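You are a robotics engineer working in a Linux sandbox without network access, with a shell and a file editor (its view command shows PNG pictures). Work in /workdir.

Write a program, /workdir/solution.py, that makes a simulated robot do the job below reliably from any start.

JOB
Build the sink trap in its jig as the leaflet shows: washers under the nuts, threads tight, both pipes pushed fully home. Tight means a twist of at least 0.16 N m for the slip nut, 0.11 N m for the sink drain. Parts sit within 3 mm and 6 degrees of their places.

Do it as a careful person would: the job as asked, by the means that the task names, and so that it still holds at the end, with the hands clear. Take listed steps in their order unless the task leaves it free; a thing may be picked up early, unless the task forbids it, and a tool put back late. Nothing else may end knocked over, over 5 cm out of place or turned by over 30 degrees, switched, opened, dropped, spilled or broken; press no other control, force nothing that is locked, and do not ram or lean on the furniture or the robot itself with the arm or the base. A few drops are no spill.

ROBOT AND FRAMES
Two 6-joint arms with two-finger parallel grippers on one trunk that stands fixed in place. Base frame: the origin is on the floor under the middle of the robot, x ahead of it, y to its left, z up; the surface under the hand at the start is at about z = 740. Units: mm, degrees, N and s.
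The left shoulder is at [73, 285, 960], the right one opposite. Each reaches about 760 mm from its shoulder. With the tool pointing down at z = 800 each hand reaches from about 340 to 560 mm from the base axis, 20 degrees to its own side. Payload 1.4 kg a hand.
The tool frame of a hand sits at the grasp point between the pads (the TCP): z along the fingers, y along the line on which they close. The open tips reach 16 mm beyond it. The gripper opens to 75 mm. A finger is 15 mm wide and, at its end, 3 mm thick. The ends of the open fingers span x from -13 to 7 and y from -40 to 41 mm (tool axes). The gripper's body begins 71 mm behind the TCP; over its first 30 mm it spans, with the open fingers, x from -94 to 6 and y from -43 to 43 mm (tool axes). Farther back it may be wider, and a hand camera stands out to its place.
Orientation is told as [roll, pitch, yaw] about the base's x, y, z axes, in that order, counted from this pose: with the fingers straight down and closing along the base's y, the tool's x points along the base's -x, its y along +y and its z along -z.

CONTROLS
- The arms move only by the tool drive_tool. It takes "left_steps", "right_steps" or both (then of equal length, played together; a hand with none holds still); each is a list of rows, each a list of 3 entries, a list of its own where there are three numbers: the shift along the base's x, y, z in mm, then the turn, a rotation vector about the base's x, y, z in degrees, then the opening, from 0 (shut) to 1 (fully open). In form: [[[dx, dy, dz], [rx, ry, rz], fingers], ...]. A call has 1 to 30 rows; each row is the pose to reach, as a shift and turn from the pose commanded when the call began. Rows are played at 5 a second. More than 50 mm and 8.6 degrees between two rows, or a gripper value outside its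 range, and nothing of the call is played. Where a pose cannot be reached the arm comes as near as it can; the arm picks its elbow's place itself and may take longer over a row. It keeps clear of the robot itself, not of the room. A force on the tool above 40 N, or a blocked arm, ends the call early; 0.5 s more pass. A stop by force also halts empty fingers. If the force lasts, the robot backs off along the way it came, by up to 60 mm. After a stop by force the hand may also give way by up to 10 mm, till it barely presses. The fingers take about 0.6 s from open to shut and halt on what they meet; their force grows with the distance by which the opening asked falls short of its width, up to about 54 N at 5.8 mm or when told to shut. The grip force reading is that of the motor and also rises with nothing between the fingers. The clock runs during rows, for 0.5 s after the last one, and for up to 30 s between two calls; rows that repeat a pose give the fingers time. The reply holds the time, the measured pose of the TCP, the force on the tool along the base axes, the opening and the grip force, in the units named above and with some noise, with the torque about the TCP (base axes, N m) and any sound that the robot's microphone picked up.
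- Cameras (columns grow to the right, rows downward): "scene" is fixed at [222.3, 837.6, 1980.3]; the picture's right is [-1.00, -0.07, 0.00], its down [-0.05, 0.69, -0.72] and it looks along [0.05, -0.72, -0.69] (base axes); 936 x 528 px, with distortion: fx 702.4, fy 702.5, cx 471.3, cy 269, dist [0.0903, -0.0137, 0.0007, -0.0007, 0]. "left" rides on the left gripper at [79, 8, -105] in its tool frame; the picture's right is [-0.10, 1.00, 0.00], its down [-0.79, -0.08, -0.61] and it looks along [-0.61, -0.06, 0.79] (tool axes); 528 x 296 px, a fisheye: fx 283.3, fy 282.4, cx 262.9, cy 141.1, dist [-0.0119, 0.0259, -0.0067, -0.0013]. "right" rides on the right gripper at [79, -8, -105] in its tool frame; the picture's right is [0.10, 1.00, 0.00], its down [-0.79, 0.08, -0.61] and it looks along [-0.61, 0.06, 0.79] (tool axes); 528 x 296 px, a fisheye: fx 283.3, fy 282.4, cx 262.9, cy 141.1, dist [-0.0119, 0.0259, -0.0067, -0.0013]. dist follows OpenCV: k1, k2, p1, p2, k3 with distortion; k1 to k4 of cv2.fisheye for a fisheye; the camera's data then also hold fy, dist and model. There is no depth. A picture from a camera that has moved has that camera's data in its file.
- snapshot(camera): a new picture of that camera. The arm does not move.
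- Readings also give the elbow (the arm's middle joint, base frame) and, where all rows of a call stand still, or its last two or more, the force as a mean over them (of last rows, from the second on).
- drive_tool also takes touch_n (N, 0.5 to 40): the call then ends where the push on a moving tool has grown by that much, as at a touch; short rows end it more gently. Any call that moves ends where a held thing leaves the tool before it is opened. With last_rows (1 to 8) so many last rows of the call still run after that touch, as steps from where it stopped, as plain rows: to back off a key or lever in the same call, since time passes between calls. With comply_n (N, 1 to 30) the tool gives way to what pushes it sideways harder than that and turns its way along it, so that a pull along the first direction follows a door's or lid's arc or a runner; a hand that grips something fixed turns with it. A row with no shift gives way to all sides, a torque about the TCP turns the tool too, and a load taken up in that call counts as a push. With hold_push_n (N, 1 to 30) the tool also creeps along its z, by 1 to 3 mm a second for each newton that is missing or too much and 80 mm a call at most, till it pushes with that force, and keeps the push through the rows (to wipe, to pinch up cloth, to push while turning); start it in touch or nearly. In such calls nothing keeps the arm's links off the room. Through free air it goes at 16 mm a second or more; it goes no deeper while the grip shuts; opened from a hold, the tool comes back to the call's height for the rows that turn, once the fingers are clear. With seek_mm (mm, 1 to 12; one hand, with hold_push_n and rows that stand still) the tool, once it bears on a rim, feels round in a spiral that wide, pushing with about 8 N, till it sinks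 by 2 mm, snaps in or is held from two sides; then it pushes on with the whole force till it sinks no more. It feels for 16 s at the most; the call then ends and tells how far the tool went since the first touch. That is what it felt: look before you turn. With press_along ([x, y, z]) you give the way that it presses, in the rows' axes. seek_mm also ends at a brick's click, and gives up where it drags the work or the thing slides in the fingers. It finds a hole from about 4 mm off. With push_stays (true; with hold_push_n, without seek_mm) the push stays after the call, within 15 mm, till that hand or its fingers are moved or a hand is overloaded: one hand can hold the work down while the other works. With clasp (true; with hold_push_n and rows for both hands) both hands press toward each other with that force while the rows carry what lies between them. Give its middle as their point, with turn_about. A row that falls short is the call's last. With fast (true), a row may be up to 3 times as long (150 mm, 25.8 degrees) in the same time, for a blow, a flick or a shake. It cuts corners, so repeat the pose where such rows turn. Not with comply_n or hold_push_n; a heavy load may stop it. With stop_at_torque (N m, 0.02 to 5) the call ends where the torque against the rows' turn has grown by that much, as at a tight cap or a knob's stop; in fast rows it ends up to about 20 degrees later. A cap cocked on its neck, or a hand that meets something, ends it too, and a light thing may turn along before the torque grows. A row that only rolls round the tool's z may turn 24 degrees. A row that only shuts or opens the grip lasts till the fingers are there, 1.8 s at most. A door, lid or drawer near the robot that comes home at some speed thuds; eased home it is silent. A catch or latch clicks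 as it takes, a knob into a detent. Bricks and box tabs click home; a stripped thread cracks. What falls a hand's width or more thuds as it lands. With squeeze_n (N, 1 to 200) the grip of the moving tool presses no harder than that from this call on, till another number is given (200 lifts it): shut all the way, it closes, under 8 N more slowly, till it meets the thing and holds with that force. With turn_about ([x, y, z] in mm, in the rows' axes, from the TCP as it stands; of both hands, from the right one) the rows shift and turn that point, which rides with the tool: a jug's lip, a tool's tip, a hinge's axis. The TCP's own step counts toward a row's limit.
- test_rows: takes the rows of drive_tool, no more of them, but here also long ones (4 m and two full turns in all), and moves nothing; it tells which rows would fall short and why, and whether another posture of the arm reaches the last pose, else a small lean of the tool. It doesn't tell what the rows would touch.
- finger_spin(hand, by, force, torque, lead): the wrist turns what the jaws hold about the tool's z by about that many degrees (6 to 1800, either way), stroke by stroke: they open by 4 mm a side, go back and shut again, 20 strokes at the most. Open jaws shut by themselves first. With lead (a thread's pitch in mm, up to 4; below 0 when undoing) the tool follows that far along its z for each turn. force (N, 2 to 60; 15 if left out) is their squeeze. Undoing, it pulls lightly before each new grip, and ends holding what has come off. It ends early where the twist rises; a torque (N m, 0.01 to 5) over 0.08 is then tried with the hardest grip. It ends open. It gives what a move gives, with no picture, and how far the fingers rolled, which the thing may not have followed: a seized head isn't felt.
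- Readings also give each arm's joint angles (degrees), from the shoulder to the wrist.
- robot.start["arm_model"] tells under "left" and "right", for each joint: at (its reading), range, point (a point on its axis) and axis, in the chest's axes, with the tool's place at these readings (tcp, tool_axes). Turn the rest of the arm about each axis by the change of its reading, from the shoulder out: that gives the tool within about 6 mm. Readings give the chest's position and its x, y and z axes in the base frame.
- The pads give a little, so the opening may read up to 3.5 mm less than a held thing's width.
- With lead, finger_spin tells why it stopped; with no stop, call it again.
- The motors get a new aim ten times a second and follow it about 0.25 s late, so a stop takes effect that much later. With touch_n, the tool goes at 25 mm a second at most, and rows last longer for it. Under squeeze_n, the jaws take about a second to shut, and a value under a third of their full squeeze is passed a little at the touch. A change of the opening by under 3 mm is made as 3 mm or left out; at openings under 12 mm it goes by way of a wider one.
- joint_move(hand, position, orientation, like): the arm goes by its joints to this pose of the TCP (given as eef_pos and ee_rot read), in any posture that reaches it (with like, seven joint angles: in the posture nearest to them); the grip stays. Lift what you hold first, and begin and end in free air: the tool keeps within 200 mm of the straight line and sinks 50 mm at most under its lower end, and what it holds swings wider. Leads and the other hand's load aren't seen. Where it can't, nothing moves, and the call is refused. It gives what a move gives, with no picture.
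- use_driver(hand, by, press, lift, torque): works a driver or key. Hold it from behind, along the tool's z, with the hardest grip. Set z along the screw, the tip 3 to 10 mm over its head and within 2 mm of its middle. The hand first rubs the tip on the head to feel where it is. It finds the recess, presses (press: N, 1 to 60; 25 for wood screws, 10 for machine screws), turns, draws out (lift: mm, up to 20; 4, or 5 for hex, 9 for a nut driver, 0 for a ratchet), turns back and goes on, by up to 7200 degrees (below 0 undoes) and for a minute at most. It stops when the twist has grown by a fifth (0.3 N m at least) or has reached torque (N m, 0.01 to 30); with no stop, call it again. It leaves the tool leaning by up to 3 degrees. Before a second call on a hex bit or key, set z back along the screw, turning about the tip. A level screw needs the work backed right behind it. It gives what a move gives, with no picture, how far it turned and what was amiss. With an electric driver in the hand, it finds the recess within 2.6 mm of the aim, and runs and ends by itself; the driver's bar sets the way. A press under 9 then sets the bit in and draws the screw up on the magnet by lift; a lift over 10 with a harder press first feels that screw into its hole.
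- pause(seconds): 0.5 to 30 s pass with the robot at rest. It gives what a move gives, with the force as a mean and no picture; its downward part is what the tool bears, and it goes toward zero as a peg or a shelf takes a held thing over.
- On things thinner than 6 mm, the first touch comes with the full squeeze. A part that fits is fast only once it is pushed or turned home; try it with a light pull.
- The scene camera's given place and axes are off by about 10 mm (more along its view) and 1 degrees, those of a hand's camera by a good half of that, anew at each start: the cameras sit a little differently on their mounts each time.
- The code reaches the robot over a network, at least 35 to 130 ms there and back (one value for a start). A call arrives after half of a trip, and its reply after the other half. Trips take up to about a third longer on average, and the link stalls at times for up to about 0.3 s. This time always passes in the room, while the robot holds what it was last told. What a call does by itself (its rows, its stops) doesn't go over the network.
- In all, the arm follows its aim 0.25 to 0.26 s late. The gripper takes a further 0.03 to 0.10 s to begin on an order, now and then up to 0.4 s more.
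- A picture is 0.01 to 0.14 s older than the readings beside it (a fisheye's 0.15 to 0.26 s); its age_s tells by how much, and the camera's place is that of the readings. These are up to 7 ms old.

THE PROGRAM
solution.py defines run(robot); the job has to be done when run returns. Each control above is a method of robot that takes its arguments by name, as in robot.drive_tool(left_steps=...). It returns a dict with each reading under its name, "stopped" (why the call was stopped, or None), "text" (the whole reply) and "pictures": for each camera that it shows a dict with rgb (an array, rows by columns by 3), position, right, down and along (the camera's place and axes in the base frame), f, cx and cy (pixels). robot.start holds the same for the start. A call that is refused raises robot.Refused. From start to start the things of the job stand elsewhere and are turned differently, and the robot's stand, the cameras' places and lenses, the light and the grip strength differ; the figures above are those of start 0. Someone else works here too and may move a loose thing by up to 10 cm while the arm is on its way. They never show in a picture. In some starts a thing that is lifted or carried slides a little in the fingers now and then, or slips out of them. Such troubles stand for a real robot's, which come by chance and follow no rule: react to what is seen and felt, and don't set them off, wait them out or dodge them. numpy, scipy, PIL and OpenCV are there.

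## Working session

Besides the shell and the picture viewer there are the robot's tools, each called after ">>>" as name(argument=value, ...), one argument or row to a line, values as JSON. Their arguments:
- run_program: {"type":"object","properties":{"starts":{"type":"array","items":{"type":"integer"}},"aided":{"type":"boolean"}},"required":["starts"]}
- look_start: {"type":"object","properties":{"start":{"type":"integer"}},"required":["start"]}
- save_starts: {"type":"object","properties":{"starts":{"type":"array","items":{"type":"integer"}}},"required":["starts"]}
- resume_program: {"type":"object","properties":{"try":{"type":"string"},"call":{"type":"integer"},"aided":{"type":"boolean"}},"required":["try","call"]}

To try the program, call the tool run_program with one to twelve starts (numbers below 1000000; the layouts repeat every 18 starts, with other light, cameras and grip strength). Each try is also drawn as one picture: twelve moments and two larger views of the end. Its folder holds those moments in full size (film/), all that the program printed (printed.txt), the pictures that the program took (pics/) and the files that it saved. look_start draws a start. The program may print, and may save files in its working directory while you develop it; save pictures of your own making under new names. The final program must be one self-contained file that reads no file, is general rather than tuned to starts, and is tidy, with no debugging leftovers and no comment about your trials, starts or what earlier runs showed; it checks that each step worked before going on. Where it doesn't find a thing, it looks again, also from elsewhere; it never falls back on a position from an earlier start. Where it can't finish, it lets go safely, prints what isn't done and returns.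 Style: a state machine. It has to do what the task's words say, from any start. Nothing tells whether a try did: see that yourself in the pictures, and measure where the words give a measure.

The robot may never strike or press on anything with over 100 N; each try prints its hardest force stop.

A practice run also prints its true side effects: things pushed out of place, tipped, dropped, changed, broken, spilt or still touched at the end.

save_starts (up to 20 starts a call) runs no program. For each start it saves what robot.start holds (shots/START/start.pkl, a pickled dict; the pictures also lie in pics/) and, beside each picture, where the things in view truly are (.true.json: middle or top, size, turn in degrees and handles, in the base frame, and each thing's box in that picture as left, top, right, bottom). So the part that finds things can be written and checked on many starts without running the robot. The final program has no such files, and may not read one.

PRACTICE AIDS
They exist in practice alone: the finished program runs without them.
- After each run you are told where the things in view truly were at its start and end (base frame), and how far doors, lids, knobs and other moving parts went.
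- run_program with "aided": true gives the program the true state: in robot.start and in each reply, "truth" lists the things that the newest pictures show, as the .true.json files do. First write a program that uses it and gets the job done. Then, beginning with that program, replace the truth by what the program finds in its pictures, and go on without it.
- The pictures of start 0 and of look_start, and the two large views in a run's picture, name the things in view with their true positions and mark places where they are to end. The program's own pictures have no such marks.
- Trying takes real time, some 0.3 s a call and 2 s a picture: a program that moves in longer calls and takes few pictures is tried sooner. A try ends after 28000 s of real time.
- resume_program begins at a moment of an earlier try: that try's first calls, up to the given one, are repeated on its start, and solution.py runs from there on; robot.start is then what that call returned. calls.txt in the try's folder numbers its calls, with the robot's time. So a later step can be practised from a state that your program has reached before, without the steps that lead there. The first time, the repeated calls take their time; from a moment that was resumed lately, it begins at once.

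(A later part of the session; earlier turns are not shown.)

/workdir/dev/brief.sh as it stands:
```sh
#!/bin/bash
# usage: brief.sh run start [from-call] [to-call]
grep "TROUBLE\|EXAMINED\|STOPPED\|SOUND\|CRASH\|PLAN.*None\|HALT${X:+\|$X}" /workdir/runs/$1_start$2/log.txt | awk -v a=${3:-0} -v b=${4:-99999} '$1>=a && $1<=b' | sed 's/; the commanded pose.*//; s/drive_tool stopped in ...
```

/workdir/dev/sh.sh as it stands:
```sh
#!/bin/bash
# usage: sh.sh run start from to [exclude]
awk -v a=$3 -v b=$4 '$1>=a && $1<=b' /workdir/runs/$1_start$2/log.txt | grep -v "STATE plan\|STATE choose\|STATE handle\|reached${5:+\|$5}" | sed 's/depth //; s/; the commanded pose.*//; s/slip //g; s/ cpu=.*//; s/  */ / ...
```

```bash
cd /workdir/dev; for s in 57 58 59 60 61 62 72 73 74; do echo == $s; n=$(grep "STATE inspect" ../runs/067_start$s/log.txt | head -1 | awk '{print $1}'); awk -v a=$n '$1>=a' ../runs/067_start$s/log.txt | grep "EXAMINED trap bend\| roll \|swing_back" | sed 's/EXAMINED trap bend.*bend \[\([^]]*\)\].*/| EX \1/; s/^[0-9]* //; s/  */ /g; s/roll //' | awk '/EX/{printf "\n EX %s %s :", $(NF-2), $(NF-1); next}{printf " %s",$0}'; echo; done; grep -n "def righting" -A14 ../src/m_bench.py; grep -n "def settle" -B2 -A45 ../src/f_arm.py
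```

```text
== 57

 EX 1.5 -3.5 : [-1.77 3.17] [0.14 0.08]
 EX -0.5 -0.5 :
 EX -0.4 -0.3 :
== 58

 EX 1.4 -1.5 : [-1.15 1.29] [-0.34 0.99] [0.36 0.49] [0.53 0.77]
 EX 0.6 -0.6 :
 EX 0.3 -0.4 :
== 59

 EX 1.9 -1.1 : [-2.4 0.85] [-0.52 -0.08]
 EX -0. -0. :
== 60

 EX 1.2 -4. : [-1.19 3.44] [0.5 0.14]
 EX -0.8 -0.6 :
 EX -0.8 -0.4 :
== 61

 EX 1.6 -3.6 : [-1.69 2.95] [0.1 0.44]
 EX -0.1 -1.4 : [0.53 0.68] [0.53 0.8 ] [0.44 1.04] [0.48 1.32]
 EX -0.3 -2.2 : [0.03 0.88] [-0.02 0.76] [0.22 0.41]
 EX 0.2 -1.6 : [0.23 1.81] [0.23 1.5 ] [0.1 1.3] [0.06 1.36]
 EX -0.1 -1.6 : [0.42 1.73] [0.59 1.28] [0.49 0.88] [0.49 0.91]
 EX -0.1 -1.7 : [0.38 0.99] [0.33 0.83] [0.39 1.07] [0.35 1.1 ]
 EX 0.1 -1.8 :
 EX 1.3 -2.6 :
== 62

 EX 1.5 2.8 : [-2.07 -4.44] [ 0.28 -0.44]
 EX -1.1 -1.3 : [1.1 0.47] [-0.57 -0.89] [-0.48 -0.77] [-0.47 -0.99]
 EX -1.4 -1.7 : [0.68 0.36] [0.77 0.16] [0.81 0.5 ] [-0.74 -0.19]
 EX -1. -1.8 : [-0.54 0.86] [-0.7 0.74] [-0.98 1.31] [-0.96 1.18]
 EX -0.1 -2.9 : [1.18 2.91] [-0.3 0.86] [-0.49 1.09] [-0.41 1.03]
 EX 1.4 -1.7 : [-1.84 0.75] [-1.23 0.65] [-1.21 0.85] [-0.94 0.61]
 EX 0.6 -2.3 :
 EX 1.1 -2. :
== 72

 EX -1. 3.1 : [ 1.21 -3.25] [ 0.59 -0.55] [-0.1 -0.68] [-0.17 -0.7 ]
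 EX 0.2 0.7 : [-0.17 -1.13] [ 0.11 -0.36]
 EX -0.4 0.5 :
 EX -0.6 0.8 : [ 0.62 -0.78] [ 0.31 -0.86] [ 0.09 -0.81] [ 0.04 -0.9 ]
 EX 0.3 0.5 :
== 73

 EX 1.7 -1.4 : [-2.65 1.15] [-1.56 0.5 ] [-1.52 0.54] [-0.9 -0.2]
 EX 0.4 -1.4 : [-0.48 0.82] [-0.14 0.46]
 EX -0.1 -1.4 : [-0.14 1.49] [-0.23 1.04] [-0.18 1.22] [-0.8 1.72]
 EX 0.8 -1.9 : [-0.99 1.47] [-0.68 1.22] [-0.75 1.25] [-0.61 1.15]
 EX 0.3 -2.5 : [-0.38 1.49] [-0.91 1.13] [0.6 0.58] [0. 0.13]
 EX 0.2 -1.3 :
 EX -0.3 -1.2 :
== 74

 EX 1.3 -4.2 : [-1.13 4. ] [0.01 0.56]
 EX 0.2 -0.8 :
90:    def righting(self):
91-        """The turn that would stand the trap upright, with the wall arm a trifle high since the flange hangs low on it."""
92-        bend = self.parts[0]
93-        return turn_vector(swing(bend.pose[:3, 2], (bend.goal() @ rot_y(-0.25))[:3, 2]))
94-
95-    def room(self, arm, q, as_parked=False):
96-        return gaps(arm_balls(arm, q, tool_balls(arm)), self.obstacles(arm, as_parked=as_parked) + [CLUTTER])
97-
98-    def distaste(self, arm, Q):
99-        """A cost for postures like those in which this arm has just had trouble."""
100-        return sum(50 * np.exp(-np.linalg.norm(Q - q, axis=-1) / 20) for hand, q in self.shunned if hand is arm)
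101-
102-    # -- moving
103-
104-    def go(self, arm, q):
218-        return changes[np.argmin(left)]
219-
220:    def settle(self, goal, aim, tries=8):
221-        """Bring the tool to a pose as closely as the aim asks. Returns the weighted miss that is left."""
222-        for attempt in range(tries + 1):
223-            miss, point = aim.miss(self.tool(), goal)
224-            left = norm(aim.weights @ miss)
225-            if left < 1.0 or attempt == tries:
226-                break
227-            change = self.best_change(miss, point, aim.weights)
228-            if not change.any():
229-                break
230-            far = attempt < 3 and left > 3 and np.abs(self.links.joints(goal) - self.joints()).max() > 4.5
231-            if self.glide(goal, pace=4, point=aim.point) if far else self.tap(change):
232-                raise Trouble('the %s hand ran into something' % self.name)
233-        return left
234-
235-    def pressing(self, point, force):
236-        """The command with which the tool, where it stands, exerts a force at a point."""
237-        load = self.load_for(point, force)
238-        return self.q + self.balance(self.q) + load + 0.7 * np.clip(load / 0.5, -1, 1) * self.band(self.q)
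239-
240-    def can_keep(self, command):
241-        """Whether the robot lets the arm stay this far behind its command."""
242-        lead = difference(self.links.tool(self.q), self.links.tool(command))
243-        return norm(lead[:3]) < 135 and norm(lead[3:]) < 27
244-
245-    def relax(self, rows=2):
246-        """Stop pressing."""
247-        self.way = np.zeros(6)
248-        return self.play(np.linspace(self.command, self.readings_for(self.joints()) + self.balance(self.q), rows + 1)[1:], rest=0)
249-
250-    def grip(self, opening=0.0, squeeze=200.0):
251-        self.fingers, self.squeeze = float(np.clip(opening / FULL_OPENING, 0, 1)), squeeze
252-        return self.play([self.command], rest=2)
253-
254-
255-class Aim:
256-    """How exactly a point of the tool is to be placed: across and along an axis, in tilt and in spin about the axis."""
257-
258-    def __init__(self, point=(0, 0, 0), axis=UP, across=1.0, along=1.0, tilt=1.5, spin=3.0):
259-        self.point = np.array(point, float)
260-        on = np.outer(unit(axis), unit(axis))
261-        self.weights = np.zeros((6, 6))
262-        self.weights[:3, :3] = on / along + (np.eye(3) - on) / across
263-        self.weights[3:, 3:] = on / spin + (np.eye(3) - on) / tilt
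264-
265-    def miss(self, tool, goal):
```

```bash
cd /workdir; cat src/o_gauge.py; sed -n 1,217p src/f_arm.py
```

```text
# ---------------------------------------------------------------- watching a hand at work

LOOSE = np.array([4.0, 4.0, 1.0, 1.2, 1.2, 3.0])  # doubts about a pose: shift, then turn
DROPPED = np.array([1.5, 1.5, 2.5, 4.0, 4.0, 1.5])
HANDED = np.array([4.0, 4.0, 4.0, 2.0, 2.0, 2.0])
GRIPPED = np.array([1.5, 0.3, 1.5, 0.7, 3.0, 0.7])
SQUASHED = np.array([0.0, 0.5, 0.0, 2.5, 0.0, 2.5])
SLID = np.array([5.0, 0.5, 5.0, 2.0, 10.0, 2.0])


class Gauge:
    """Follows, picture by picture, how a hand and the part in it stand toward a target.

    It corrects the arm's joint angles, the pose of the part in the hand, and those of the target and all it sits on.
    """
    DRIFT = np.array([0.2, 0.25, 0.25, 0.5, 0.5, 0.5])

    def __init__(self, bench, arm, target=None, doubt=None, in_hand=GRIPPED):
        self.bench, self.arm, self.target = bench, arm, target
        self.doubts = {arm.held: np.maximum(in_hand, arm.held.is_soft * SQUASHED)} if arm.held else {}
        while isinstance(target, Part):
            self.doubts[target] = doubt if target is self.target and doubt is not None else target.play
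            target = target.base if target.fitted else None
        self.first_doubt = np.diag(np.concatenate([self.DRIFT, *self.doubts.values()]) ** 2)
        self.doubt, self.support, self.in_view, self.picture = self.first_doubt, {}, {}, None

    def watched(self):
        standing = [self.bench.jig] + [part for part in self.bench.parts if part.fitted]
        return list(dict.fromkeys((standing if self.target in standing else []) + list(self.doubts)))

    def pose_of(self, thing, nudges):
        """A thing's pose once the nudges are made; a held thing's is in the tool's frame."""
        T = nudges.get(thing, IDENTITY)
        if thing is self.arm.held:
            return about(np.array(TIP), T) @ self.arm.hold
        if isinstance(thing, Part) and thing.fitted:
            return self.pose_of(thing.base, nudges) @ thing.local @ about(thing.pivot, T)
        return about(thing.middle, T) @ thing.pose

    def sees_trap(self):
        """Whether the last picture bore out as much of the trap as it should have shown, or else of the jig."""
        standing = [thing for thing in self.in_view if isinstance(thing, Part) and thing.fitted] or set(self.in_view) & {self.bench.jig}
        return sum(self.in_view[thing] * (self.support[thing] - 0.45) for thing in standing) >= 0

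    def look(self, touched=False):
        """Take a picture and learn from it. Returns the share of each thing's outline that it bears out."""
        arm, watched, bend = self.arm, self.watched(), self.bench.parts[0]
        for thing in self.doubts:
            thing.rein_in()
        picture = self.picture = self.bench.look(arm)
        q = arm.true_joints(picture.q, picture.lead)
        screens = in_camera(picture, self.bench.screens(arm, *watched))

        def nudges_of(x):
            return dict(zip(self.doubts, map(nudge, x[6:].reshape(-1, 6))))

        def poses_of(x):
            into, nudges = inv(arm.links.tool(q + x[:6]) @ arm.seat), nudges_of(x)
            return [(inv(arm.seat) if thing is arm.held else into) @ self.pose_of(thing, nudges) for thing in watched]

        def outlines_at(x):
            placed = [(thing.shape, T) for thing, T in zip(watched, poses_of(x))]
            return [Outline(picture, *one, screens + [other for other in placed if other is not one]) for one in placed]

        def attempt(x, reaches, forgetting):
            prior = np.linalg.inv(self.doubt + forgetting * self.first_doubt)
            x, _ = fit(poses_of, outlines_at(x), prior, reaches, x)
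            outlines = outlines_at(x)
            x, information = fit(poses_of, outlines, prior, (2, 2), x)
            return {thing: outline.support(T) for thing, outline, T in zip(watched, outlines, poses_of(x))}, x, information, outlines

        def merit(support, x, information, outlines):
            weights = [np.sqrt(outline.count) * (1.0 if thing in self.doubts else 0.5) + 1e-6 for thing, outline in zip(watched, outlines)]
            return np.average(list(support.values()), weights=weights)

        starts = [np.zeros(len(self.doubt))]
        if touched and bend.done and bend in self.doubts:
            rolls = np.array([-ROLL, 0, ROLL]) - bend.deviation()[4]
            starts += [roll * np.eye(len(self.doubt))[-2] for roll in rolls if abs(roll) > 1.5]
        best = max((attempt(x, (4, 3), 0.6 if touched else 0.06) for x in starts), key=lambda found: merit(*found))
        for width in (1.0, 4.0, 2.0):
            weak = [thing for thing in (self.target, arm.held) if thing and best[0][thing] < 0.9 * max(self.support.get(thing, 1.0), 0.8)]
            if weak:
                outlines = [outline if thing in weak else None for thing, outline in zip(watched, outlines_at(best[1]))]
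                found = attempt(sought(poses_of, outlines, width * self.first_doubt, best[1], self.bench.chance), (3,), width)
                jump = found[1] - best[1]
                if merit(*found) > merit(*best) + 0.03 + 0.004 * jump @ np.linalg.solve(self.first_doubt, jump):
                    best = found
        self.support, x, information, outlines = best
        self.in_view = {thing: outline.count for thing, outline in zip(watched, outlines) if outline.count > 20}
        note('gauge', self, picture, outlines, poses_of(x), x)
        self.doubt, arm.drift = np.linalg.inv(information), arm.drift + x[:6]
        for thing, pose in reversed([(thing, self.pose_of(thing, nudges_of(x))) for thing in self.doubts]):
            if thing is arm.held:
                arm.hold = pose
            else:
                thing.pose = pose
        return self.support


# ---------------------------------------------------------------- moving an arm

HOME = np.array([0.0, -12.0, 97.0, 70.0, 90.0, 0.0])
JOINT_SETS = np.array([[(k >> j) & 1 for j in range(6)] for k in range(64)], float)


class Trouble(Exception):
    """A step did not work out; the message says how."""


class Arm:
    """One arm. Its joints stick within a dead band round their command, so it is commanded joint by joint."""
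    JERK = np.array([0.12, 0.18, 0.28, 0.18, 0.1, 0.1])
    PULL = np.array([0.35, 0.4, 0.3, 0.3, 0.28, 0.32])
    SHAKE = np.array([[0, 1, -1, 0, 1, 0], [1, 0, 0, 1, 0, 1], [0, -1, 1, 0, -1, 0], [-1, 0, 0, -1, 0, -1]])

    def __init__(self, robot, name, arms):
        self.robot, self.name, self.arms = robot, name, arms
        self.side = 1 if name == 'right' else -1
        self.links = Kinematics(self.side)
        self.errors, self.drift = np.zeros(len(ARM_ERROR_SPREAD)), np.zeros(6)
        self.seat = nominal_seat(self.side)
        self.fingers, self.squeeze = 1.0, 200.0
        self.held, self.hold, self.width = None, IDENTITY, 0.0
        self.bias, self.more_band, self.more_tap = np.array([0, 0.07, -0.2, 0, 0, 0]), np.zeros(6), np.zeros((2, 6))
        self.heard = ''
        self.read(robot.start)
        self.lose_step()

    @property
    def other(self):
        return next(arm for arm in self.arms if arm is not self)

    def read(self, reply):
        told = shift(reply[self.name + '_eef_pos'])
        told[:3, :3] = Rotation.from_euler('xyz', reply[self.name + '_ee_rot'], degrees=True).as_matrix()
        q, noise = np.delete(np.array(reply[self.name + '_joint angles'], float), 2), np.repeat([0.05, 0.03], 3)
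        miss, J = difference(self.links.tool(q), told @ TOOL_DOWN) / noise, self.links.jacobian(q, told[:3, 3]) / noise[:, None]
        self.q = q + np.linalg.solve(J.T @ J + np.eye(6) / 0.03 ** 2, J.T @ miss)
        self.opening = float(reply[self.name + '_gripper_width'])
        self.force, self.torque = (np.array(reply[self.name + key], float) for key in ('_contact_force', '_torque'))

    def call(self, control, **arguments):
        try:
            reply = getattr(self.robot, control)(**arguments)
        except self.robot.Refused as refusal:
            raise Trouble('the robot refused a move (%s)' % refusal)
        for arm in self.arms:
            arm.read(reply)
            if reply['stopped']:
                arm.lose_step()
        self.heard += str(reply.get('heard') or '')
        return reply

    def lose_step(self):
        """After a stop the robot takes the measured pose for the command, which is then known only roughly."""
        self.command, self.in_step, self.way = self.q, False, np.zeros(6)

    # -- where the hand is

    def true_joints(self, q, lead=0.0):
        return q + self.drift + arm_bends(self.errors, self.links.gravity(q), lead)

    def joints(self):
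        """How the joints truly stand now."""
        return self.true_joints(self.q, self.command - self.q)

    def tool(self):
        return self.links.tool(self.joints())

    def readings_for(self, q):
        """The readings at which the joints truly stand at q."""
        return 2 * q - self.true_joints(q, self.balance(q))

    def look(self):
        picture = HandPicture(self.robot.snapshot(camera=self.name)['pictures'][self.name], self)
        picture.place()
        return picture

    # -- commands

    def band(self, q):
        """How far the command runs ahead of joints that move."""
        return np.array([0.18, 0.13 * max(self.links.gravity(q)[1], 4.0), 0.9, 0.72, 0.68, 0.55]) + self.more_band

    def balance(self, q):
        """The lead of the command that just bears the arm and what it holds."""
        if self.held is None:
            return self.bias
        return self.bias + self.load_for(apply(self.links.tool(q) @ self.hold, self.held.shape.middle), self.held.weight * UP, q=q)

    def load_for(self, point, force, torque=(0, 0, 0), q=None):
        """The further lead with which the tool exerts a force (N) at a point, and a torque (N m)."""
        J = self.links.jacobian(self.q if q is None else q, point)
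        return (np.degrees(np.asarray(force) @ J[:3]) / 1000 + np.asarray(torque) @ J[3:]) / STIFFNESS

    def learn_lag(self, slid):
        """Learn from joints that have just slid through free air."""
        surprise = slid * (self.command - self.q - self.balance(self.q) - self.way * self.band(self.q))
        note('lag', self, slid)
        if self.in_step:
            self.bias = self.bias + 0.15 * np.clip(surprise, -0.8, 0.8)
            self.more_band = np.clip(self.more_band + 0.1 * self.way * np.clip(surprise, -0.8, 0.8), -0.4, 0.8)
        self.in_step &= norm(surprise) < 2.2

    def row_count(self, a, b):
        """How many rows it takes at least to go from one set of joint angles to another."""
        probe = self.links.tool(np.linspace(a, b, 9))
        steps = as_nudge(inv(probe[:-1]) @ probe[1:])
        return 8 * max(np.linalg.norm(steps[:, :3], axis=1).max() / 42, np.linalg.norm(steps[:, 3:], axis=1).max() / 7.8,
                       np.abs(b - a).max() / 80)

    def rows_to(self, commands):
        rows = [self.command]
        for command in np.clip(commands, JOINT_LOW, JOINT_HIGH):
            rows += list(np.linspace(rows[-1], command, int(self.row_count(rows[-1], command)) + 2)[1:])
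        return rows[1:]

    def eased(self, a, b):
        """The way from a to b, begun and ended gently, so that the arm does not swing."""
        count = self.row_count(a, b)
        speeds = np.sin(np.linspace(0, np.pi, int(1.15 * count + 2.2 * np.sqrt(count)) + 4)[1:-1]) ** 1.5
        speeds = np.minimum(speeds, 0.8 if count > 8 else 1.0)
        return list(a + np.outer(np.cumsum(speeds) / speeds.sum(), b - a))

    def play(self, commands, rest=1, **options):
        """Run through joint commands. Returns why the robot stopped early, or None."""
        rows = self.rows_to(list(commands) + [commands[-1]] * rest)
        while rows:
            batch, rows = rows[:30], rows[30:]
            origin = self.links.tool(self.command)
            steps = [difference(origin, T) for T in self.links.tool(np.array(batch))]
            steps = [[step[:3].tolist(), step[3:].tolist(), self.fingers] for step in steps]
            reply = self.call('drive_tool', squeeze_n=self.squeeze, **{self.name + '_steps': steps}, **options)
            self.command = batch[-1]
            stopped = reply['stopped'] or next((key for key in reply if 'out of reach' in key), None)
            if stopped:
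                self.lose_step()
                return stopped
        return None

    def jump(self, q):
        """Go by the robot's own joint move, after which the command is known exactly."""
        T = self.links.tool(q)
        angles = Rotation.from_matrix((T @ TOOL_DOWN)[:3, :3]).as_euler('xyz', degrees=True)
        reply = self.call('joint_move', hand=self.name, position=T[:3, 3].tolist(), orientation=angles.tolist(),
                          like=np.insert(q, 2, 0.0).tolist())
        if not reply['stopped']:
            self.command, self.in_step, self.way = np.array(q, float), True, np.zeros(6)

    def follow(self, path, rest=1, load=None, **options):
        """Take the joints along a path, leading each one by its lag, and by load(q) if that is given."""
        commands, here, command, way = [], self.q, self.command, self.way
        for q in path:
            moving = np.abs(q - here) > 0.15
            way, here = np.where(moving, np.sign(q - here), way), np.where(moving, q, here)
            lead = self.balance(q) + way * self.band(q)
            command = np.where(moving, q + lead, command) if load is None else here + lead + load(q)
            commands.append(command)
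        self.way = way
        return self.play(commands, rest, **options)

    def joints_for(self, poses, point):
        """True joint angles for poses of the tool that are near the present one."""
        offset = self.joints() - self.readings_for(self.joints())
        path = [self.links.nearest(T, point, JOINT_LOW + offset + 0.5, JOINT_HIGH + offset - 0.5) for T in poses]
        if any(q is None for q in path):
            raise Trouble('the %s arm cannot reach that far' % self.name)

    def glide(self, goal, pace=10.0, point=(0, 0, 0), force=None, **options):
        """Take a point of the tool in a straight line to where it is at the pose `goal`, by `pace` mm a row at most."""
        def load(q):
            return self.load_for(apply(self.links.tool(q), point), force, q=q)

        start, goal = self.tool() @ shift(point), goal @ shift(point)
        way = difference(start, goal)
        count = int(1.5 * max(norm(way[:3]), 2 * norm(way[3:])) / pace) + 2
        poses = np.array([displaced(start, way * share) for share in (1 - np.cos(np.linspace(0, np.pi, count + 1)[1:])) / 2])
        path = self.joints_for(poses @ inv(shift(point)), point) - self.joints() + self.readings_for(self.joints())
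        return self.follow(path, load=None if force is None else load, **options)

    def least_pull(self, way):
        """The short pull, in these directions, that only just stirs the joints."""
        return way * (1.4 * self.band(self.q) + self.PULL + self.more_tap[(way > 0).astype(int), range(6)])

    def shake(self, goals, point, forces):
        """Draw the tool toward poses while tapping all joints to and fro, so that none sticks and the hand yields like a spring.

        There is one round of taps for each pose, with a force that the tool is to exert at a point.
        """
        path = self.joints_for(goals, apply(inv(self.tool()), point))
        path += np.linspace(self.joints() - path[0], 0, len(path) + 1)[1:]
        levels = [self.readings_for(q) + self.balance(q) + self.load_for(point, force) for q, force in zip(path, forces)]
        self.way = np.zeros(6)
        return self.play([level + self.least_pull(way) for level in levels for way in self.SHAKE] + levels[-1:], rest=0)

    def tap(self, change, load=0.0, free=True):
        """Move joints a little by a short pull, after which none is left on the verge of slipping."""
        before, way, size = self.joints(), np.sign(change), np.abs(change)
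        side, level = (way > 0).astype(int), self.readings_for(before) + self.balance(self.q) + load
        stopped = self.play([level + self.least_pull(way) + change + 0.4 * way * (1 - np.exp(-size / 0.7)), level + change], rest=0)
        moved = way * (self.joints() - before)
        lesson = np.where(moved < 0.06, 0.1 + 0.4 * np.minimum(size, 0.6), 0.35 * np.clip(size - moved, -0.8, 0.5))
        self.more_tap[side, range(6)] = np.clip(self.more_tap[side, range(6)] + free * np.abs(way) * lesson, -1.2, 1.5)
        self.way = np.zeros(6)
        note('tap', self, change, self.joints() - before)
        return stopped

    def best_change(self, miss, point, weights):
        """The joint changes expected to leave the least weighted miss, given that a joint that moves also jerks."""
        A, b = weights @ self.links.jacobian(self.joints(), point), weights @ miss
        B, noise = A * JOINT_SETS[:, None], np.sum(A * A, 0)
        changes = np.linalg.solve(B.swapaxes(1, 2) @ B + np.diag(0.02 + 0.02 * noise), (b @ B)[..., None])[..., 0] * JOINT_SETS
        left = np.sum((changes @ A.T - b) ** 2, 1) + (0.6 * self.JERK ** 2 * JOINT_SETS + 0.05 * changes ** 2) @ noise
```

```bash
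cd /workdir/dev; W=170 X="PLAN\|IN THE WAY" bash brief.sh 067 65 | head -60
```

```text
212 IN THE WAY ['tailpiece', 'nut']
212 PLAN tailpiece None
212 PLAN nut None
234 PLAN nut None
257 PLAN nut pick l z15 t44 j3=49 o22 | put l z15 t45 j3=134 o22
275 PLAN nut put l z17 t46 j3=136 o22
284 PLAN trap bend pick l z79 t26 j3=81 o22 | pass>r z97 | place r z97 t30 j3=96 o22
301 PLAN trap bend pass>r z97 | place r z97 t30 j3=96 o22
319 PLAN trap bend place r z96 t30 j3=96 o22
337 !! the trap bend sticks on its way in
340 PLAN trap bend place r z95 t29 j3=95 o22
357 !! the trap bend sticks on its way in
360 PLAN trap bend None
367 !! the trap bend was held awkwardly
447 PLAN trap bend pick l z97 t19 j3=71 o22 | put l z97 t19 j3=104 o22
462 PLAN trap bend put l z96 t19 j3=104 o22
470 PLAN trap bend pick l z117 t3 j3=136 o22 | pass>r z97 | place r z97 t30 j3=76 o22
484 PLAN trap bend pass>r z97 | place r z97 t30 j3=76 o22
506 PLAN trap bend place r z98 t29 j3=76 o22
532 !! the trap bend sticks on its way in
535 PLAN trap bend place r z96 t29 j3=74 o22
553 !! the trap bend sticks on its way in
556 PLAN trap bend None
564 !! the trap bend was held awkwardly
651 PLAN trap bend pick r z96 t3 j3=87 o22 | put r z97 t3 j3=121 o22
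664 PLAN trap bend put r z95 t2 j3=121 o22
674 PLAN trap bend pick l z79 t33 j3=88 o22 | pass>r z97 | place r z97 t30 j3=96 o22
691 PLAN trap bend pass>r z97 | place r z97 t30 j3=96 o22
724 PLAN trap bend place r z98 t27 j3=92 o22
753 !! the trap bend sticks on its way in
756 PLAN trap bend place r z98 t27 j3=92 o22
780 !! the trap bend sticks on its way in
783 PLAN trap bend None
790 !! the trap bend was held awkwardly
```

```bash
cd /workdir; cat src/n_route.py src/p_handle.py
```

```text
# ---------------------------------------------------------------- how a part gets from where it is to where it goes

BACK_OFF, LIFT = 45.0, 30.0


class Move(collections.namedtuple('Move', 'kind arm tool grip width opening from_above way', defaults=(None,) * 6)):
    def is_strained(self):
        """Whether it is a pick with the arm all but stretched out."""
        return self.kind == 'pick' and self.arm.links.joints(self.tool)[2] < 42

    def backed(self, tool, distance=BACK_OFF):
        """The pose of the empty hand on its way to or from the part."""
        return shift(np.multiply.outer(distance, UP)) @ tool if self.from_above else drawn_back(tool, distance)


def posture_cost(q, least=5.0):
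    """How awkward joint angles are; infinite within `least` degrees of a limit."""
    margin = joint_margin(q)
    cost = (2 * np.maximum(15 - margin, 0) + 0.6 * np.maximum(80 - q[..., 2], 0) + 1.2 * np.maximum(62 - q[..., 2], 0)
            + 4 * np.maximum(44 - q[..., 2], 0) + 0.2 * np.abs(q[..., 4] - 90) + 0.04 * np.abs(q[..., 5]))
    return np.where(margin > least, cost, np.inf)


def drawn_back(tool, distance=BACK_OFF):
    return tool @ shift(np.multiply.outer(distance, -UP))


class Route:
    """Plans the picks, hand-overs and rests on the table that bring one part home, or out of the way.

    slack is by how many mm and degrees it may fall short of the usual clearances.
    """
    PICK, PASS, PUT, DOUBT = 30.0, 110.0, 70.0, 12.0

    def __init__(self, bench, part, aside=False, ignoring=(), supposing=(), slack=0.0):
        self.bench, self.part, self.aside, self.slack = bench, part, aside, slack
        self.things = bench.things(part, *ignoring) + [TRUNK, *supposing]
        self.grips, self.widths, self.costs = part.grips, part.widths, part.grip_costs
        self.holder = bench.holder(part)
        if self.holder:
            self.grips = np.concatenate([self.grips, [inv(self.holder.hold)]])
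            self.widths, self.costs = np.append(self.widths, self.holder.width), np.append(self.costs, 0.0)
        self.rests = self.resting_places() + [part.pose]
        self.goal = part.goal()
        self.homing = {arm: self.homing_costs(arm) for arm in bench.arms}

    def plan(self):
        start = (self.holder, len(self.grips) - 1) if self.holder else (None, -1)
        return cheapest_route(start, self.moves, lambda state: state == 'home' or (self.aside and state[0] is None and state[1] >= 0), 900)

    def resting_places(self):
        part, places = self.part, []
        for spot in self.bench.free_spots(part, self.aside):
            for tilt in part.tilts[:1] if part.is_round else part.tilts:
                yaws = range(0, 360, 45) if tilt % 180 else [0]
                places += [shift(spot) @ rot_z(yaw) @ part.resting(tilt) for yaw in yaws]
        return places

    def is_held(self, arm, g):
        """Whether this is the grip that the arm has now, which is judged more mildly."""
        return self.holder is arm and g == len(self.grips) - 1

    # -- what is in reach

    def reach_costs(self, arm, pose, away, g=slice(None), turned=IDENTITY):
        """Costs, by grip and spin, of holding the part at a pose, moving it by `away` and drawing the hand back."""
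        tools = pose @ self.part.spins @ self.grips[g][..., None, :, :]
        least = 2.0 if self.is_held(arm, g) else 5.0 - self.slack
        cost = posture_cost(arm.links.joints(tools), least)
        usable = np.isfinite(cost)
        further = [shift(away) @ tools[usable], drawn_back(tools[usable])]
        if turned is not IDENTITY:
            further.append(pose @ turned @ inv(pose) @ tools[usable])
        cost[usable] = (cost[usable] + sum(posture_cost(arm.links.joints(T), least) for T in further)) / (1 + len(further))
        return tools, cost

    def homing_cost(self, arm, g=slice(None)):
        """As reach_costs, for the part's place; grips are dearer the less the camera sees of the joint."""
        part = self.part
        tools, cost = self.reach_costs(arm, self.goal, -part.run * self.goal[:3, :3] @ part.way, g, part.turned)
        seen = apply(inv(self.grips[g] @ arm.seat), [part.in_sight])[..., 0, :]
        off = np.degrees(np.arctan2(np.abs(seen[..., :2]), seen[..., 2:]))
        unseen = 3 * np.maximum(off - [30, 20], 0) + 25 * np.maximum(off - [45, 28.5], 0)
        aslant = np.degrees(np.arccos(np.clip(np.abs(self.grips[g][..., :3, 2] @ part.way), 0, 1)))
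        return tools, cost + (unseen.sum(-1) + 0.4 * np.maximum(aslant - 25, 0) + self.costs[g])[..., None]

    def homing_costs(self, arm):
        costs = self.homing_cost(arm)[1].min(1)
        if self.holder is arm:
            costs[-1] = self.homing_cost(arm, len(costs) - 1)[1].min()
        return costs + (np.inf if self.aside else 0.0)

    def estimate(self, arm):
        """For each grip, a guess of the cost still to come."""
        best = min(costs.min() for costs in self.homing.values())
        return np.full(len(self.grips), self.PUT) if self.aside else np.minimum(self.homing[arm], best + self.PASS + 25)

    # -- what has room

    def room_for(self, move, pose, away, least):
        """Test a grip on the part at a pose. Returns a cost and the move with the best way to come or go, or None."""
        arm, tool, width = move.arm, move.tool, move.width
        things = self.things + self.bench.parked_arm(arm.other)
        carried = arm.links.joints(shift(np.outer([0, 0.3, 0.6, 1], away)) @ tool)
        if gaps(arm_balls(arm, carried, hand_balls(arm.side, width + 3)), things).min() < least:
            return None
        resting, lifted = gaps(arm_balls(arm, carried[[0, -1]], load_balls(self.part, inv(tool) @ pose)), things)
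        if lifted < (min(1.0, resting + 5) if move.kind == 'pick' else 1.0):
            return None
        things, options = things + [Thing('itself', self.part.shape, pose=pose)], []
        for from_above in (False, True)[:2 if move.kind == 'pick' else 1]:
            empty = arm.links.joints(move._replace(from_above=from_above).backed(tool, np.linspace(0, BACK_OFF, 7)))
            for play in (22, 14, 8) if joint_margin(empty).min() > 1 else ():
                opening = min(width + play, FULL_OPENING)
                balls = arm_balls(arm, empty, hand_balls(arm.side, opening))
                gap = gaps(balls, things)
                bulk = gaps(balls[:, balls[0, :, 3] > 7], things).min() if gap.min() > least and gap[-1] > 8 else -np.inf
                if bulk > 4 - 2 * self.slack:
                    cost = 4 * max(5 - gap.min(), 0) + 3 * max(12 - bulk, 0) + 0.5 * (22 - play) + 15 * from_above
                    options.append((cost, move._replace(opening=opening, from_above=from_above)))
            if any(cost < 25 for cost, _ in options):
                break
        return min(options, key=lambda option: option[0], default=None)

    def test(self, kind, arm, g, pose):
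        away = LIFT * UP if kind != 'place' else -self.part.run * pose[:3, :3] @ self.part.way
        tools, costs = self.homing_cost(arm, g) if kind == 'place' else self.reach_costs(arm, pose, away, g)
        least_cost, costs = costs.min(), costs + self.bench.distaste(arm, arm.links.joints(tools))
        results, least = [], -2.5 if self.is_held(arm, g) else 0.7 - self.slack
        for s in np.argsort(costs)[:18:1 if self.part.is_round and kind == 'pick' else 3]:
            move = Move(kind, arm, tools[s], inv(pose) @ tools[s] if kind == 'pick' else self.grips[g], self.widths[g])
            room = self.room_for(move, pose, away, least) if np.isfinite(costs[s]) else None
            if room:
                results.append((costs[s] - least_cost + room[0] - self.DOUBT, room[1]))
                if room[0] < 15 or len(results) > 3:
                    break
        return min(results, key=lambda result: result[0], default=None)

    def test_pass(self, giver, g, h):
        """Find where the giver, with grip g, can hold out the part for the other hand to take with grip h."""
        taker, options = giver.other, []
        openings = [min(self.widths[k] + 20, FULL_OPENING) for k in (g, h)]
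        for spin in self.part.spins[::3]:
            across = inv(self.grips[g]) @ spin @ self.grips[h]
            backs = np.linspace(0, BACK_OFF, 4)
            apart = min(ball_gap(moved_balls(drawn_back(across, backs), hand_balls(taker.side, openings[1])), hand_balls(giver.side, self.widths[g])),
                        ball_gap(moved_balls(drawn_back(IDENTITY, backs), hand_balls(giver.side, openings[0])),
                                 moved_balls(across, hand_balls(taker.side, self.widths[h]))))
            if apart > 5:
                tools, costs = self.bench.meeting_places(giver)
                costs = costs + posture_cost(taker.links.joints(tools @ across), 8) + 3 * max(14 - apart, 0)
                options += [(costs[i], tools[i], across, spin) for i in np.argsort(costs)[:10] if np.isfinite(costs[i])]
        for cost, tool, across, spin in sorted(options, key=lambda option: option[0])[:14]:
            giving, taking = giver.links.joints(drawn_back(tool, backs)), taker.links.joints(drawn_back(tool @ across, backs))
            if min(joint_margin(giving).min(), joint_margin(taking).min()) < 5:
                continue
            load = load_balls(self.part, inv(self.grips[g]))
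            first, second = arm_balls(giver, giving, hand_balls(giver.side, 75)), arm_balls(taker, taking, hand_balls(taker.side, 75))
            bulky = first[0, :, 3] > 20
            if (min(gaps(balls, self.things).min() for balls in (first, second, moved_balls(tool, load))) > 30
                    and min(ball_gap(first[:, bulky], second[0]), ball_gap(second[:, bulky], first[0])) > 20):
                return cost - 25 - self.DOUBT, Move('pass', taker, tool, spin @ self.grips[h], self.widths[h], openings[1])
        return None

    def moves(self, state):
        arm, k = state
        if arm is None:
            for arm in self.bench.arms:
                costs, rest = self.reach_costs(arm, self.rests[k], LIFT * UP)[1].min(1) + self.costs, self.estimate(arm)
                for g in np.flatnonzero(np.isfinite(costs[:len(self.part.grips)])):
                    yield self.PICK + costs[g] + self.DOUBT, rest[g], (arm, g), functools.partial(self.test, 'pick', arm, g, self.rests[k])
            return
        if np.isfinite(self.homing[arm][k]):
            yield self.homing[arm][k] + self.DOUBT, 0.0, 'home', functools.partial(self.test, 'place', arm, k, self.goal)
        if (self.part.passable or self.slack > 4) and not self.aside:
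            rest = self.estimate(arm.other)[:len(self.part.grips)]
            for h in np.argsort(rest + self.bench.chance.uniform(0, 30, len(rest)))[:150]:
                if np.isinf(self.homing[arm.other][h]) or self.can_place(arm.other, h):
                    yield self.PASS + 25 + self.costs[h] + self.DOUBT, rest[h], (arm.other, h), functools.partial(self.test_pass, arm, k, h)
        rest = 0.0 if self.aside else self.PICK + min(self.estimate(arm).min(), self.estimate(arm.other).min()) + 25
        costs = self.reach_costs(arm, np.array(self.rests[:-1])[:, None], LIFT * UP, k)[1].min(1) if len(self.rests) > 1 else []
        for r in np.flatnonzero(np.isfinite(costs)):
            yield self.PUT + costs[r] + self.DOUBT, rest, (None, r), functools.partial(self.test, 'put', arm, k, self.rests[r])

    @functools.lru_cache(maxsize=None)
    def can_place(self, arm, g):
        return self.test('place', arm, g, self.goal) is not None


def find_route(bench, part, aside=False, ignoring=()):
    strained = None
    for slack in (0.0, 2.5, 4.5):
        route = Route(bench, part, aside, ignoring, slack=slack).plan()
        if route and not route[0].is_strained():
            return route
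        strained = strained or route
    return strained


def drag_ways(bench, part, length=70.0):
    """The clear ways over the table that bring a part nearer to a free spot, with how much nearer."""
    ways, spots = apply(rot_z(np.arange(0.0, 360.0, 15.0)), [(length, 0, 0)])[:, 0], bench.free_spots(part, True)
    if not spots:
        return []
    gains = cdist([part.middle], spots).min() - cdist(part.middle + ways, spots).min(1)
    swept = shift(np.multiply.outer(np.linspace(0, 1, 8), ways) + 4 * UP) @ part.pose
    room = gaps_to_each(load_balls(part, swept), bench.things(part))[1:]
    clear = np.all(room > np.minimum(room[:, :1] - 0.5, 8), (0, 1))
    return [(way, gain) for way, gain in zip(ways[clear], gains[clear]) if gain > 0.3 * length]


def find_drag(bench, part, count=60000):
    """A move that sets the shut fingertips into a flat ring which cannot well be picked up, and draws it away; or None."""
    height = 2 * part.shape.middle[2]
    if part.shape not in (NUT, FLANGE, WASHER, GASKET) or abs(part.pose[2, 2]) < 0.95 or part.middle[2] > TABLE_Z + height:
        return None
    ways, chance, options = drag_ways(bench, part), bench.chance, []
    for arm in bench.arms:
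        things, balls = bench.obstacles(arm, part, as_parked=True), hand_balls(arm.side, 0.0)
        tilts, tips = chance.uniform(0, 62, count), chance.uniform([-6, -6, -8], [6, 6, -4.5], (count, 3))
        turns = outward(heading(part.middle - arm.links.base) + chance.uniform(-60, 60, count), tilts, chance.uniform(-120, 120, count))
        tools = shift(part.middle + height / 2 * UP + tips) @ turns @ shift(-np.array(FINGERTIP))
        Q = arm.links.joints(tools)
        costs = posture_cost(Q) + 0.5 * tilts + bench.distaste(arm, Q)
        usable = np.flatnonzero(np.isfinite(costs))[:6000]
        tools, costs = tools[usable], costs[usable]
        free = gaps(moved_balls(shift(np.outer((0, 5, 10, 20), UP))[:, None] @ tools, balls), [Thing('itself', part.shape, pose=part.pose)]).min(0)
        room = gaps(moved_balls(tools, balls), things)
        costs += np.where((free > 1.5) & (room > 1.5), 5 * np.maximum(4 - free, 0) + 4 * np.maximum(8 - room, 0), np.inf)
        for k in np.argsort(costs)[:min(25, np.isfinite(costs).sum())]:
            for way, gain in ways:
                steps = np.vstack([np.outer((0, 0.3, 0.6, 1), way), np.outer((0.3, 0.6, 1), BACK_OFF * UP), [way + LIFT * UP]])
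                Q = arm.links.joints(shift(steps) @ tools[k])
                if joint_margin(Q).min() > 3 and gaps(arm_balls(arm, Q, balls), things).min() > 1.0:
                    options.append((costs[k] - gain, Move('drag', arm, tools[k], inv(part.pose) @ tools[k], 0.0, 0.0, True, way)))
    return min(options, key=lambda option: option[0], default=(None, None))[1]


def will_be_barred(bench, part):
    """Whether the trap, as it will stand when the part's turn comes, would keep both hands from it."""
    earlier = bench.parts[:bench.parts.index(part)]
    trap = [Thing(other.name, other.shape, pose=shift(beside) @ other.goal()) for other in earlier
            for beside in np.outer((-8, 8), bench.jig.pose[:3, 0] + bench.jig.pose[:3, 1])]
    return bool(earlier) and not Route(bench, part, True, earlier, trap).plan()


# ---------------------------------------------------------------- taking, handing over and putting down

class Lost(Trouble):
    def __str__(self):
        return 'the %s is not where it should be' % self.args[0].name


def checked(stopped, doing):
    if stopped:
        raise Trouble('the hand was stopped while %s' % doing)


def find_thread(bench, part):
    """Look at the tailpiece till it is clear which end is threaded, and make that its upper end."""
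    pictures, votes = [], 0.0
    for _ in range(5):
        for picture in bench.look_at(part.middle, len(pictures) + 1, pictures):
            pictures.append(picture)
            score, pose = bench.judge(part, part.pose, [picture])
            if score < 0.45:
                raise Lost(part)
            votes += thread_vote(picture, inv(picture.pose) @ pose, in_camera(picture, bench.screens(picture.arm, part)))
            note('log', 'thread', score, votes)
        if len(pictures) > 1 and abs(votes) > 1.5:
            break
    if abs(votes) < 0.8:
        raise Trouble('the thread of the %s cannot be made out' % part.name)
    if votes < 0:
        part.pose = part.pose @ about(part.shape.middle, rot_x(180))


def stand_off(bench, move):
    """Bring a hand, opened as planned, to where it begins to reach for a part."""
    arm = move.arm
    arm.grip(move.opening)
    bench.go(arm, arm.links.joints(move.backed(move.tool)))


def reach_in(bench, part, move, planned, doubt):
    """From the stand-off, put the open fingers round the part, watching it on the way."""
    arm = move.arm
    gauge = Gauge(bench, arm, part, doubt)
    aim = Aim(PAD, UP, across=1.6 * part.leeway, along=part.leeway, tilt=2.0, spin=2.0)

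    def goal():
        return likeness(part, part.pose, planned) @ move.grip

    on_the_way = Aim(PAD, UP if move.from_above else move.tool[:3, 2], across=max(0.2 * (move.opening - move.width), 1.6), along=4.0, tilt=3.0)
    for back in (22.0, 8.0):
        checked(arm.glide(move.backed(goal(), back)), 'reaching for the ' + part.name)
        arm.settle(move.backed(goal(), back), on_the_way)
        if gauge.look()[part] < 0.35:
            raise Lost(part)
    arm.settle(goal(), aim)
    gauge.look()
    left = arm.settle(goal(), aim)
    note('reached', arm, left, difference(arm.tool(), goal()))


def close_on(part, move):
    """Shut the fingers on the part and note how it lies in them."""
    arm = move.arm
    hold = inv(arm.tool()) @ part.pose
    arm.grip(0.0, part.squeeze)
    note('closed', arm, move.width)
    if not max(move.width - 7, 1.5) < arm.opening < move.width + 4:
        raise Trouble('the fingers did not close on the ' + part.name)
    slip = as_nudge(likeness(part, hold, inv(move.grip)) @ move.grip) * [1, 0, 1, 0, 1, 0]
    arm.held, arm.hold, arm.width = part, nudge(slip) @ inv(move.grip), move.width


def is_empty(arm):
    return arm.opening < max(arm.width - 9, 1.5)


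def sees_hold(bench, arm):
    """Whether the part is still in the hand; if it has slid there, this finds out how."""
    hold, best = arm.hold, (0.4, arm.hold)
    for doubt in () if is_empty(arm) else (GRIPPED, SLID, SLID, 2 * SLID):
        arm.hold = hold
        support = Gauge(bench, arm, in_hand=doubt).look()[arm.held]
        if support > best[0] + 0.05:
            best = support, arm.hold
        if support > 0.66:
            break
    support, arm.hold = best
    return support > 0.45


def check_hold(bench, arm):
    if not sees_hold(bench, arm):
        raise Trouble('the %s has slipped' % arm.held.name)


def let_go(arm, opening):
    """Open the hand and draw it back."""
    part = arm.held
    arm.grip(opening)
    arm.held = None
    checked(arm.glide(drawn_back(arm.tool())), 'leaving the ' + part.name)


def come_to(bench, part, move):
    """Bring the fingers to a loose part, making sure on the way of where it lies."""
    arm, planned = move.arm, part.pose
    bench.park(arm.other)
    stand_off(bench, move)
    picture = bench.look(arm)
    score, pose = bench.judge(part, part.pose, [picture])
    note('spotted', part, score, pose, picture)
    if score > 0.45:
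        part.pose = pose
    elif score < 0.15 or Gauge(bench, arm, part, LOOSE).look()[part] < 0.62:
        raise Lost(part)
    reach_in(bench, part, move, planned, LOOSE)


def pick(bench, part, move):
    come_to(bench, part, move)
    close_on(part, move)
    checked(move.arm.glide(shift(LIFT * UP) @ move.arm.tool()), 'lifting the ' + part.name)
    check_hold(bench, move.arm)


def drag(bench, part, move):
    arm = move.arm
    come_to(bench, part, move)
    checked(arm.glide(shift(move.way) @ arm.tool(), pace=5), 'drawing the ' + part.name)
    part.pose = shift(0.9 * move.way) @ part.pose
    checked(arm.glide(shift(LIFT * UP - 0.1 * move.way) @ arm.tool()), 'leaving the ' + part.name)
    score, pose = bench.judge(part, part.pose, [bench.look(arm)])
    note('log', 'dragged', score, (pose - part.pose)[:3, 3])
    if score < 0.45:
        raise Lost(part)
    part.pose = bench.grounded(part, pose)


def hand_over(bench, part, move):
    taker, giver = move.arm, move.arm.other
    bench.park(taker)
    bench.go(giver, giver.links.joints(move.tool))
    check_hold(bench, giver)
    part.pose = planned = giver.tool() @ giver.hold
    stand_off(bench, move._replace(tool=planned @ move.grip))
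    Gauge(bench, taker, part, HANDED).look()
    reach_in(bench, part, move, planned, HANDED)
    close_on(part, move)
    let_go(giver, min(giver.width + 20, FULL_OPENING))
    check_hold(bench, taker)
    bench.park(giver)


def put(bench, part, move):
    arm, rest = move.arm, move.tool @ inv(move.grip)
    bench.park(arm.other)
    bench.go(arm, arm.links.joints(shift(LIFT * UP) @ move.tool))
    check_hold(bench, arm)
    goal = likeness(part, rest, arm.tool() @ arm.hold) @ inv(arm.hold)
    checked(arm.glide(shift(4 * UP) @ goal), 'putting down the ' + part.name)
    arm.settle(shift(4 * UP) @ goal, Aim(PAD, across=3))
    checked(arm.glide(shift(-1.5 * UP) @ goal, pace=4), 'putting down the ' + part.name)
    part.pose = rest
    let_go(arm, move.opening)


def retreat(bench, arm):
    """Get a hand out of a tight spot: upward if it holds something, else opened and backward."""
    if arm.held is None and arm.fingers == 0 and arm.opening > 3:
        arm.grip(arm.opening + 13)
    if gaps(arm_balls(arm, arm.joints(), tool_balls(arm)), bench.obstacles(arm) + [CLUTTER] * (arm.held is None)) < 15:
        goals = [shift(way * UP) @ arm.tool() if arm.held else drawn_back(arm.tool(), way) for way in (40.0, 25.0, 10.0)]
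        for goal in [goal for goal in goals if joint_margin(arm.links.joints(goal)) > 0][:1]:
            arm.glide(goal)


def set_down(bench, arm):
    """Lay what the hand holds on a free spot of the table, however it lies in the fingers."""
    part, balls, options = arm.held, tool_balls(arm, min(arm.opening + 16, FULL_OPENING)), []
    for spot in bench.free_spots(part, True):
        turns = outward(heading(spot - arm.links.base), bench.chance.uniform(-10, 50, 200), bench.chance.uniform(-115, 115, 200))
        low = np.min(moved_balls(turns, balls) @ [0, 0, 1, -1.0], -1)
        middles = apply(turns, [apply(arm.hold, part.shape.middle)])[:, 0]
        tools = shift(np.column_stack([spot[:2] - middles[:, :2], TABLE_Z + 8 - low])) @ turns
        costs = middles[:, 2] - low + sum(0.1 * posture_cost(arm.links.joints(shift(up * UP) @ tools)) for up in (0, 60))
        costs[gaps(arm_balls(arm, arm.links.joints(tools), balls), bench.obstacles(arm, as_parked=True)) < 7] = np.inf
        options.append((costs.min(), tools[np.argmin(costs)]))
    cost, tool = min(options, key=lambda option: option[0], default=(np.inf, None))
    if np.isinf(cost):
        raise Trouble('there is nowhere to put the %s down' % part.name)
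    bench.park(arm.other)
    bench.go(arm, arm.links.joints(shift(60 * UP) @ tool))
    arm.glide(tool, pace=6)
    part.lose(apply(arm.tool() @ arm.hold, part.shape.middle))
    let_go(arm, arm.opening + 16)
```

```bash
cd /workdir; ls runs/067_start65 | head -20; ls runs/067_start65/g | head -50 | tr '\n' ' '; grep -m3 -n "STOCK\|stock" -A14 runs/067_start65/log.txt | cut -c1-170 | head -50; W=200 bash dev/sh.sh 067 65 325 340 | cut -c1-200
```

```text
calls.txt
ck_0_survey.pkl
ck_212_choose.pkl
ck_212_foresee.pkl
ck_212_handle.pkl
ck_212_leave_be.pkl
ck_212_make_room.pkl
ck_212_plan.pkl
ck_234_handle.pkl
ck_234_make_room.pkl
ck_234_plan.pkl
ck_257_handle.pkl
ck_257_plan.pkl
ck_275_handle.pkl
ck_275_plan.pkl
ck_284_choose.pkl
ck_284_handle.pkl
ck_284_leave_be.pkl
ck_284_plan.pkl
ck_301_handle.pkl
217.jpg 217.pkl 220.jpg 220.pkl 223.jpg 223.pkl 228.jpg 228.pkl 240.jpg 240.pkl 243.jpg 243.pkl 246.jpg 246.pkl 253.jpg 253.pkl 261.jpg 261.pkl 264.jpg 264.pkl 266.jpg 266.pkl 272.jpg 272.pkl 275.jpg 275.pkl 279.jpg 279.pkl 288.jpg 288.pkl 290.jpg 290.pkl 293.jpg 293.pkl 297.jpg 297.pkl 301.jpg 301.pkl 303.jpg 303.pkl 307.jpg 307.pkl 309.jpg 309.pkl 311.jpg 311.pkl 314.jpg 314.pkl 318.jpg 318.pkl 2:73 STATE take_stock  t=172 cpu=14
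3-156 still there peg board 0.85
4-156 still there trap bend 0.97
5-156 still there slip washer 0.8
6-156 still there slip washer 0.84
7-156 still there slip nut 1.0
8-156 still there slip nut 1.0
9-156 still there wall arm 0.93
10-156 still there wall flange 0.78
11-156 still there gasket 0.85
12-156 still there sink drain 0.7
13-156 still there strainer 0.87
14:212 STOCK board:402,-402,747/0 bend:542,65,760/86 washe:371,-325,766/0 washe:367,-395,766/0 nut:728,52,750/0 nut:363,0,750/0 tailp:495,-153,766/89 arm:495,-626,755/90 
15-212 STATE foresee  t=497 cpu=61
16-212 IN THE WAY ['tailpiece', 'slip nut']
17-212 STATE choose  t=497 cpu=62
18-212 STATE plan tailpiece t=497 cpu=62
19-212 PLAN tailpiece None
20-212 STATE make_room tailpiece t=497 cpu=67
21-212 STATE leave_be tailpiece t=497 cpu=72
22-212 STATE choose tailpiece t=497 cpu=72
23-212 STATE plan slip nut t=497 cpu=72
24-212 PLAN slip nut None
25-212 STATE make_room slip nut t=497 cpu=72
26-212 STATE handle slip nut t=497 cpu=77
27-217   spotted slip nut 0.89 [ 1.6  1.8 -4.2 -0.9 -0.4  0.1]
28-220 #gauge l nut 0.91/253 drift [-0.  -0.1 -0.  -0.1  0.  -0. ] nut [-0.2 -0.  -0.1  0.2  0.2 -0. ]
--
137:447 STOCK board:402,-402,747/0 bend:614,174,760/86 washe:371,-325,766/0 washe:367,-395,766/0 nut:425,92,749/0 nut:363,0,750/0 tailp:495,-153,766/89 arm:495,-626,755/9
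138-447 STATE plan trap bend t=934 cpu=105
139-447 PLAN trap bend pick l z97 t19 j3=71 o22 | put l z97 t19 j3=104 o22
140-447 STATE handle trap bend t=934 cpu=105
141-452   spotted trap bend 0.86 [ 0.8  1.3 -1.3  0.7  1.1  0.1]
142-454 #gauge l bend 0.88/305 drift [-0.  -0.  -0.   0.   0.1  0. ] bend [ 0.  -1.1 -0.1 -0.1 -0.1 -0.1]
143-456 #gauge l bend 0.88/342 drift [-0. -0.  0.  0.  0. -0.] bend [ 0.1 -0.1 -0.   0.  -0.2  0. ]
144-459 #gauge l bend 0.91/362 drift [ 0. -0. -0.  0.  0. -0.] bend [ 0.7  0.8 -0.1 -0.1 -0.1 -0.1]
145-459   reached 0.8 [ 0.3 -0.7 -1.2  0.   0.1 -0. ]
146-460   closed 41.9 43 54.1
147-462 #gauge l bend 0.89/340 drift [-0. -0. -0. -0. -0. -0.] bend [-0.1  0.1  0.2  0.1  0.1 -0.1]
148-462 STATE plan trap bend t=957 cpu=106
149-462 PLAN trap bend put l z96 t19 j3=104 o22
150-462 STATE handle trap bend t=957 cpu=107
151-466 #gauge l bend 0.90/338 drift [0. 0. 0. 0. 0. 0.] bend [ 0.1  0.   0.  -0.1 -0.1  0. ]
327 #gauge r jig 0.91/165 bend 0.86/338 drift [-0.1 0. -0. -0. 0.2 0. ] bend [ 0.1 -0. -0.1 0. -0. 0. ]
327 look -66.8 side 1.6 tilt 1.0 F [ 1. -1. -2.] roll -45.0
330 #gauge r jig 0.90/172 bend 0.82/342 drift [ 0. 0. -0. 0. -0. 0.] bend [ 0.1 -0. -0.1 0. 0. 0. ]
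330 look -63.5 side 0.5 tilt 0.7 F [-1. 0. -1.] roll -45.0
333 advance 0 -26.5 side 2.5 tilt 0.7 F [-1. 0. 1.] roll -45.0
334 advance 0 -26.7 side 2.9 tilt 0.7 F [ 1. -0. 0.] roll -45.0
335 advance 6 -26.8 side 2.8 tilt 0.9 F [-1. -1. 6.] roll -45.0
336 advance 6 -26.9 side 2.6 tilt 0.9 F [ 1. -1. 6.] roll -45.0
337 #gauge r jig 0.86/322 bend 0.87/326 drift [-0.1 -0. 0.1 0.1 -0.2 0. ] bend [ 0.3 -0.1 -0.4 0. -0.1 0.1]
337 look -26.8 side 2.2 tilt 0.8 F [ 1. -1. 6.] roll -45.0
337 TROUBLE the trap bend sticks on its way in
337 STATE recover trap bend t=716
340 #gauge r bend 0.86/342 drift [0. 0. 0. 0. 0. 0.] bend [-0.1 0. 0.1 0. 0. -0. ]
340 PLAN trap bend place r z95 t29 j3=95 o22
340 STATE bring trap bend t=720
```

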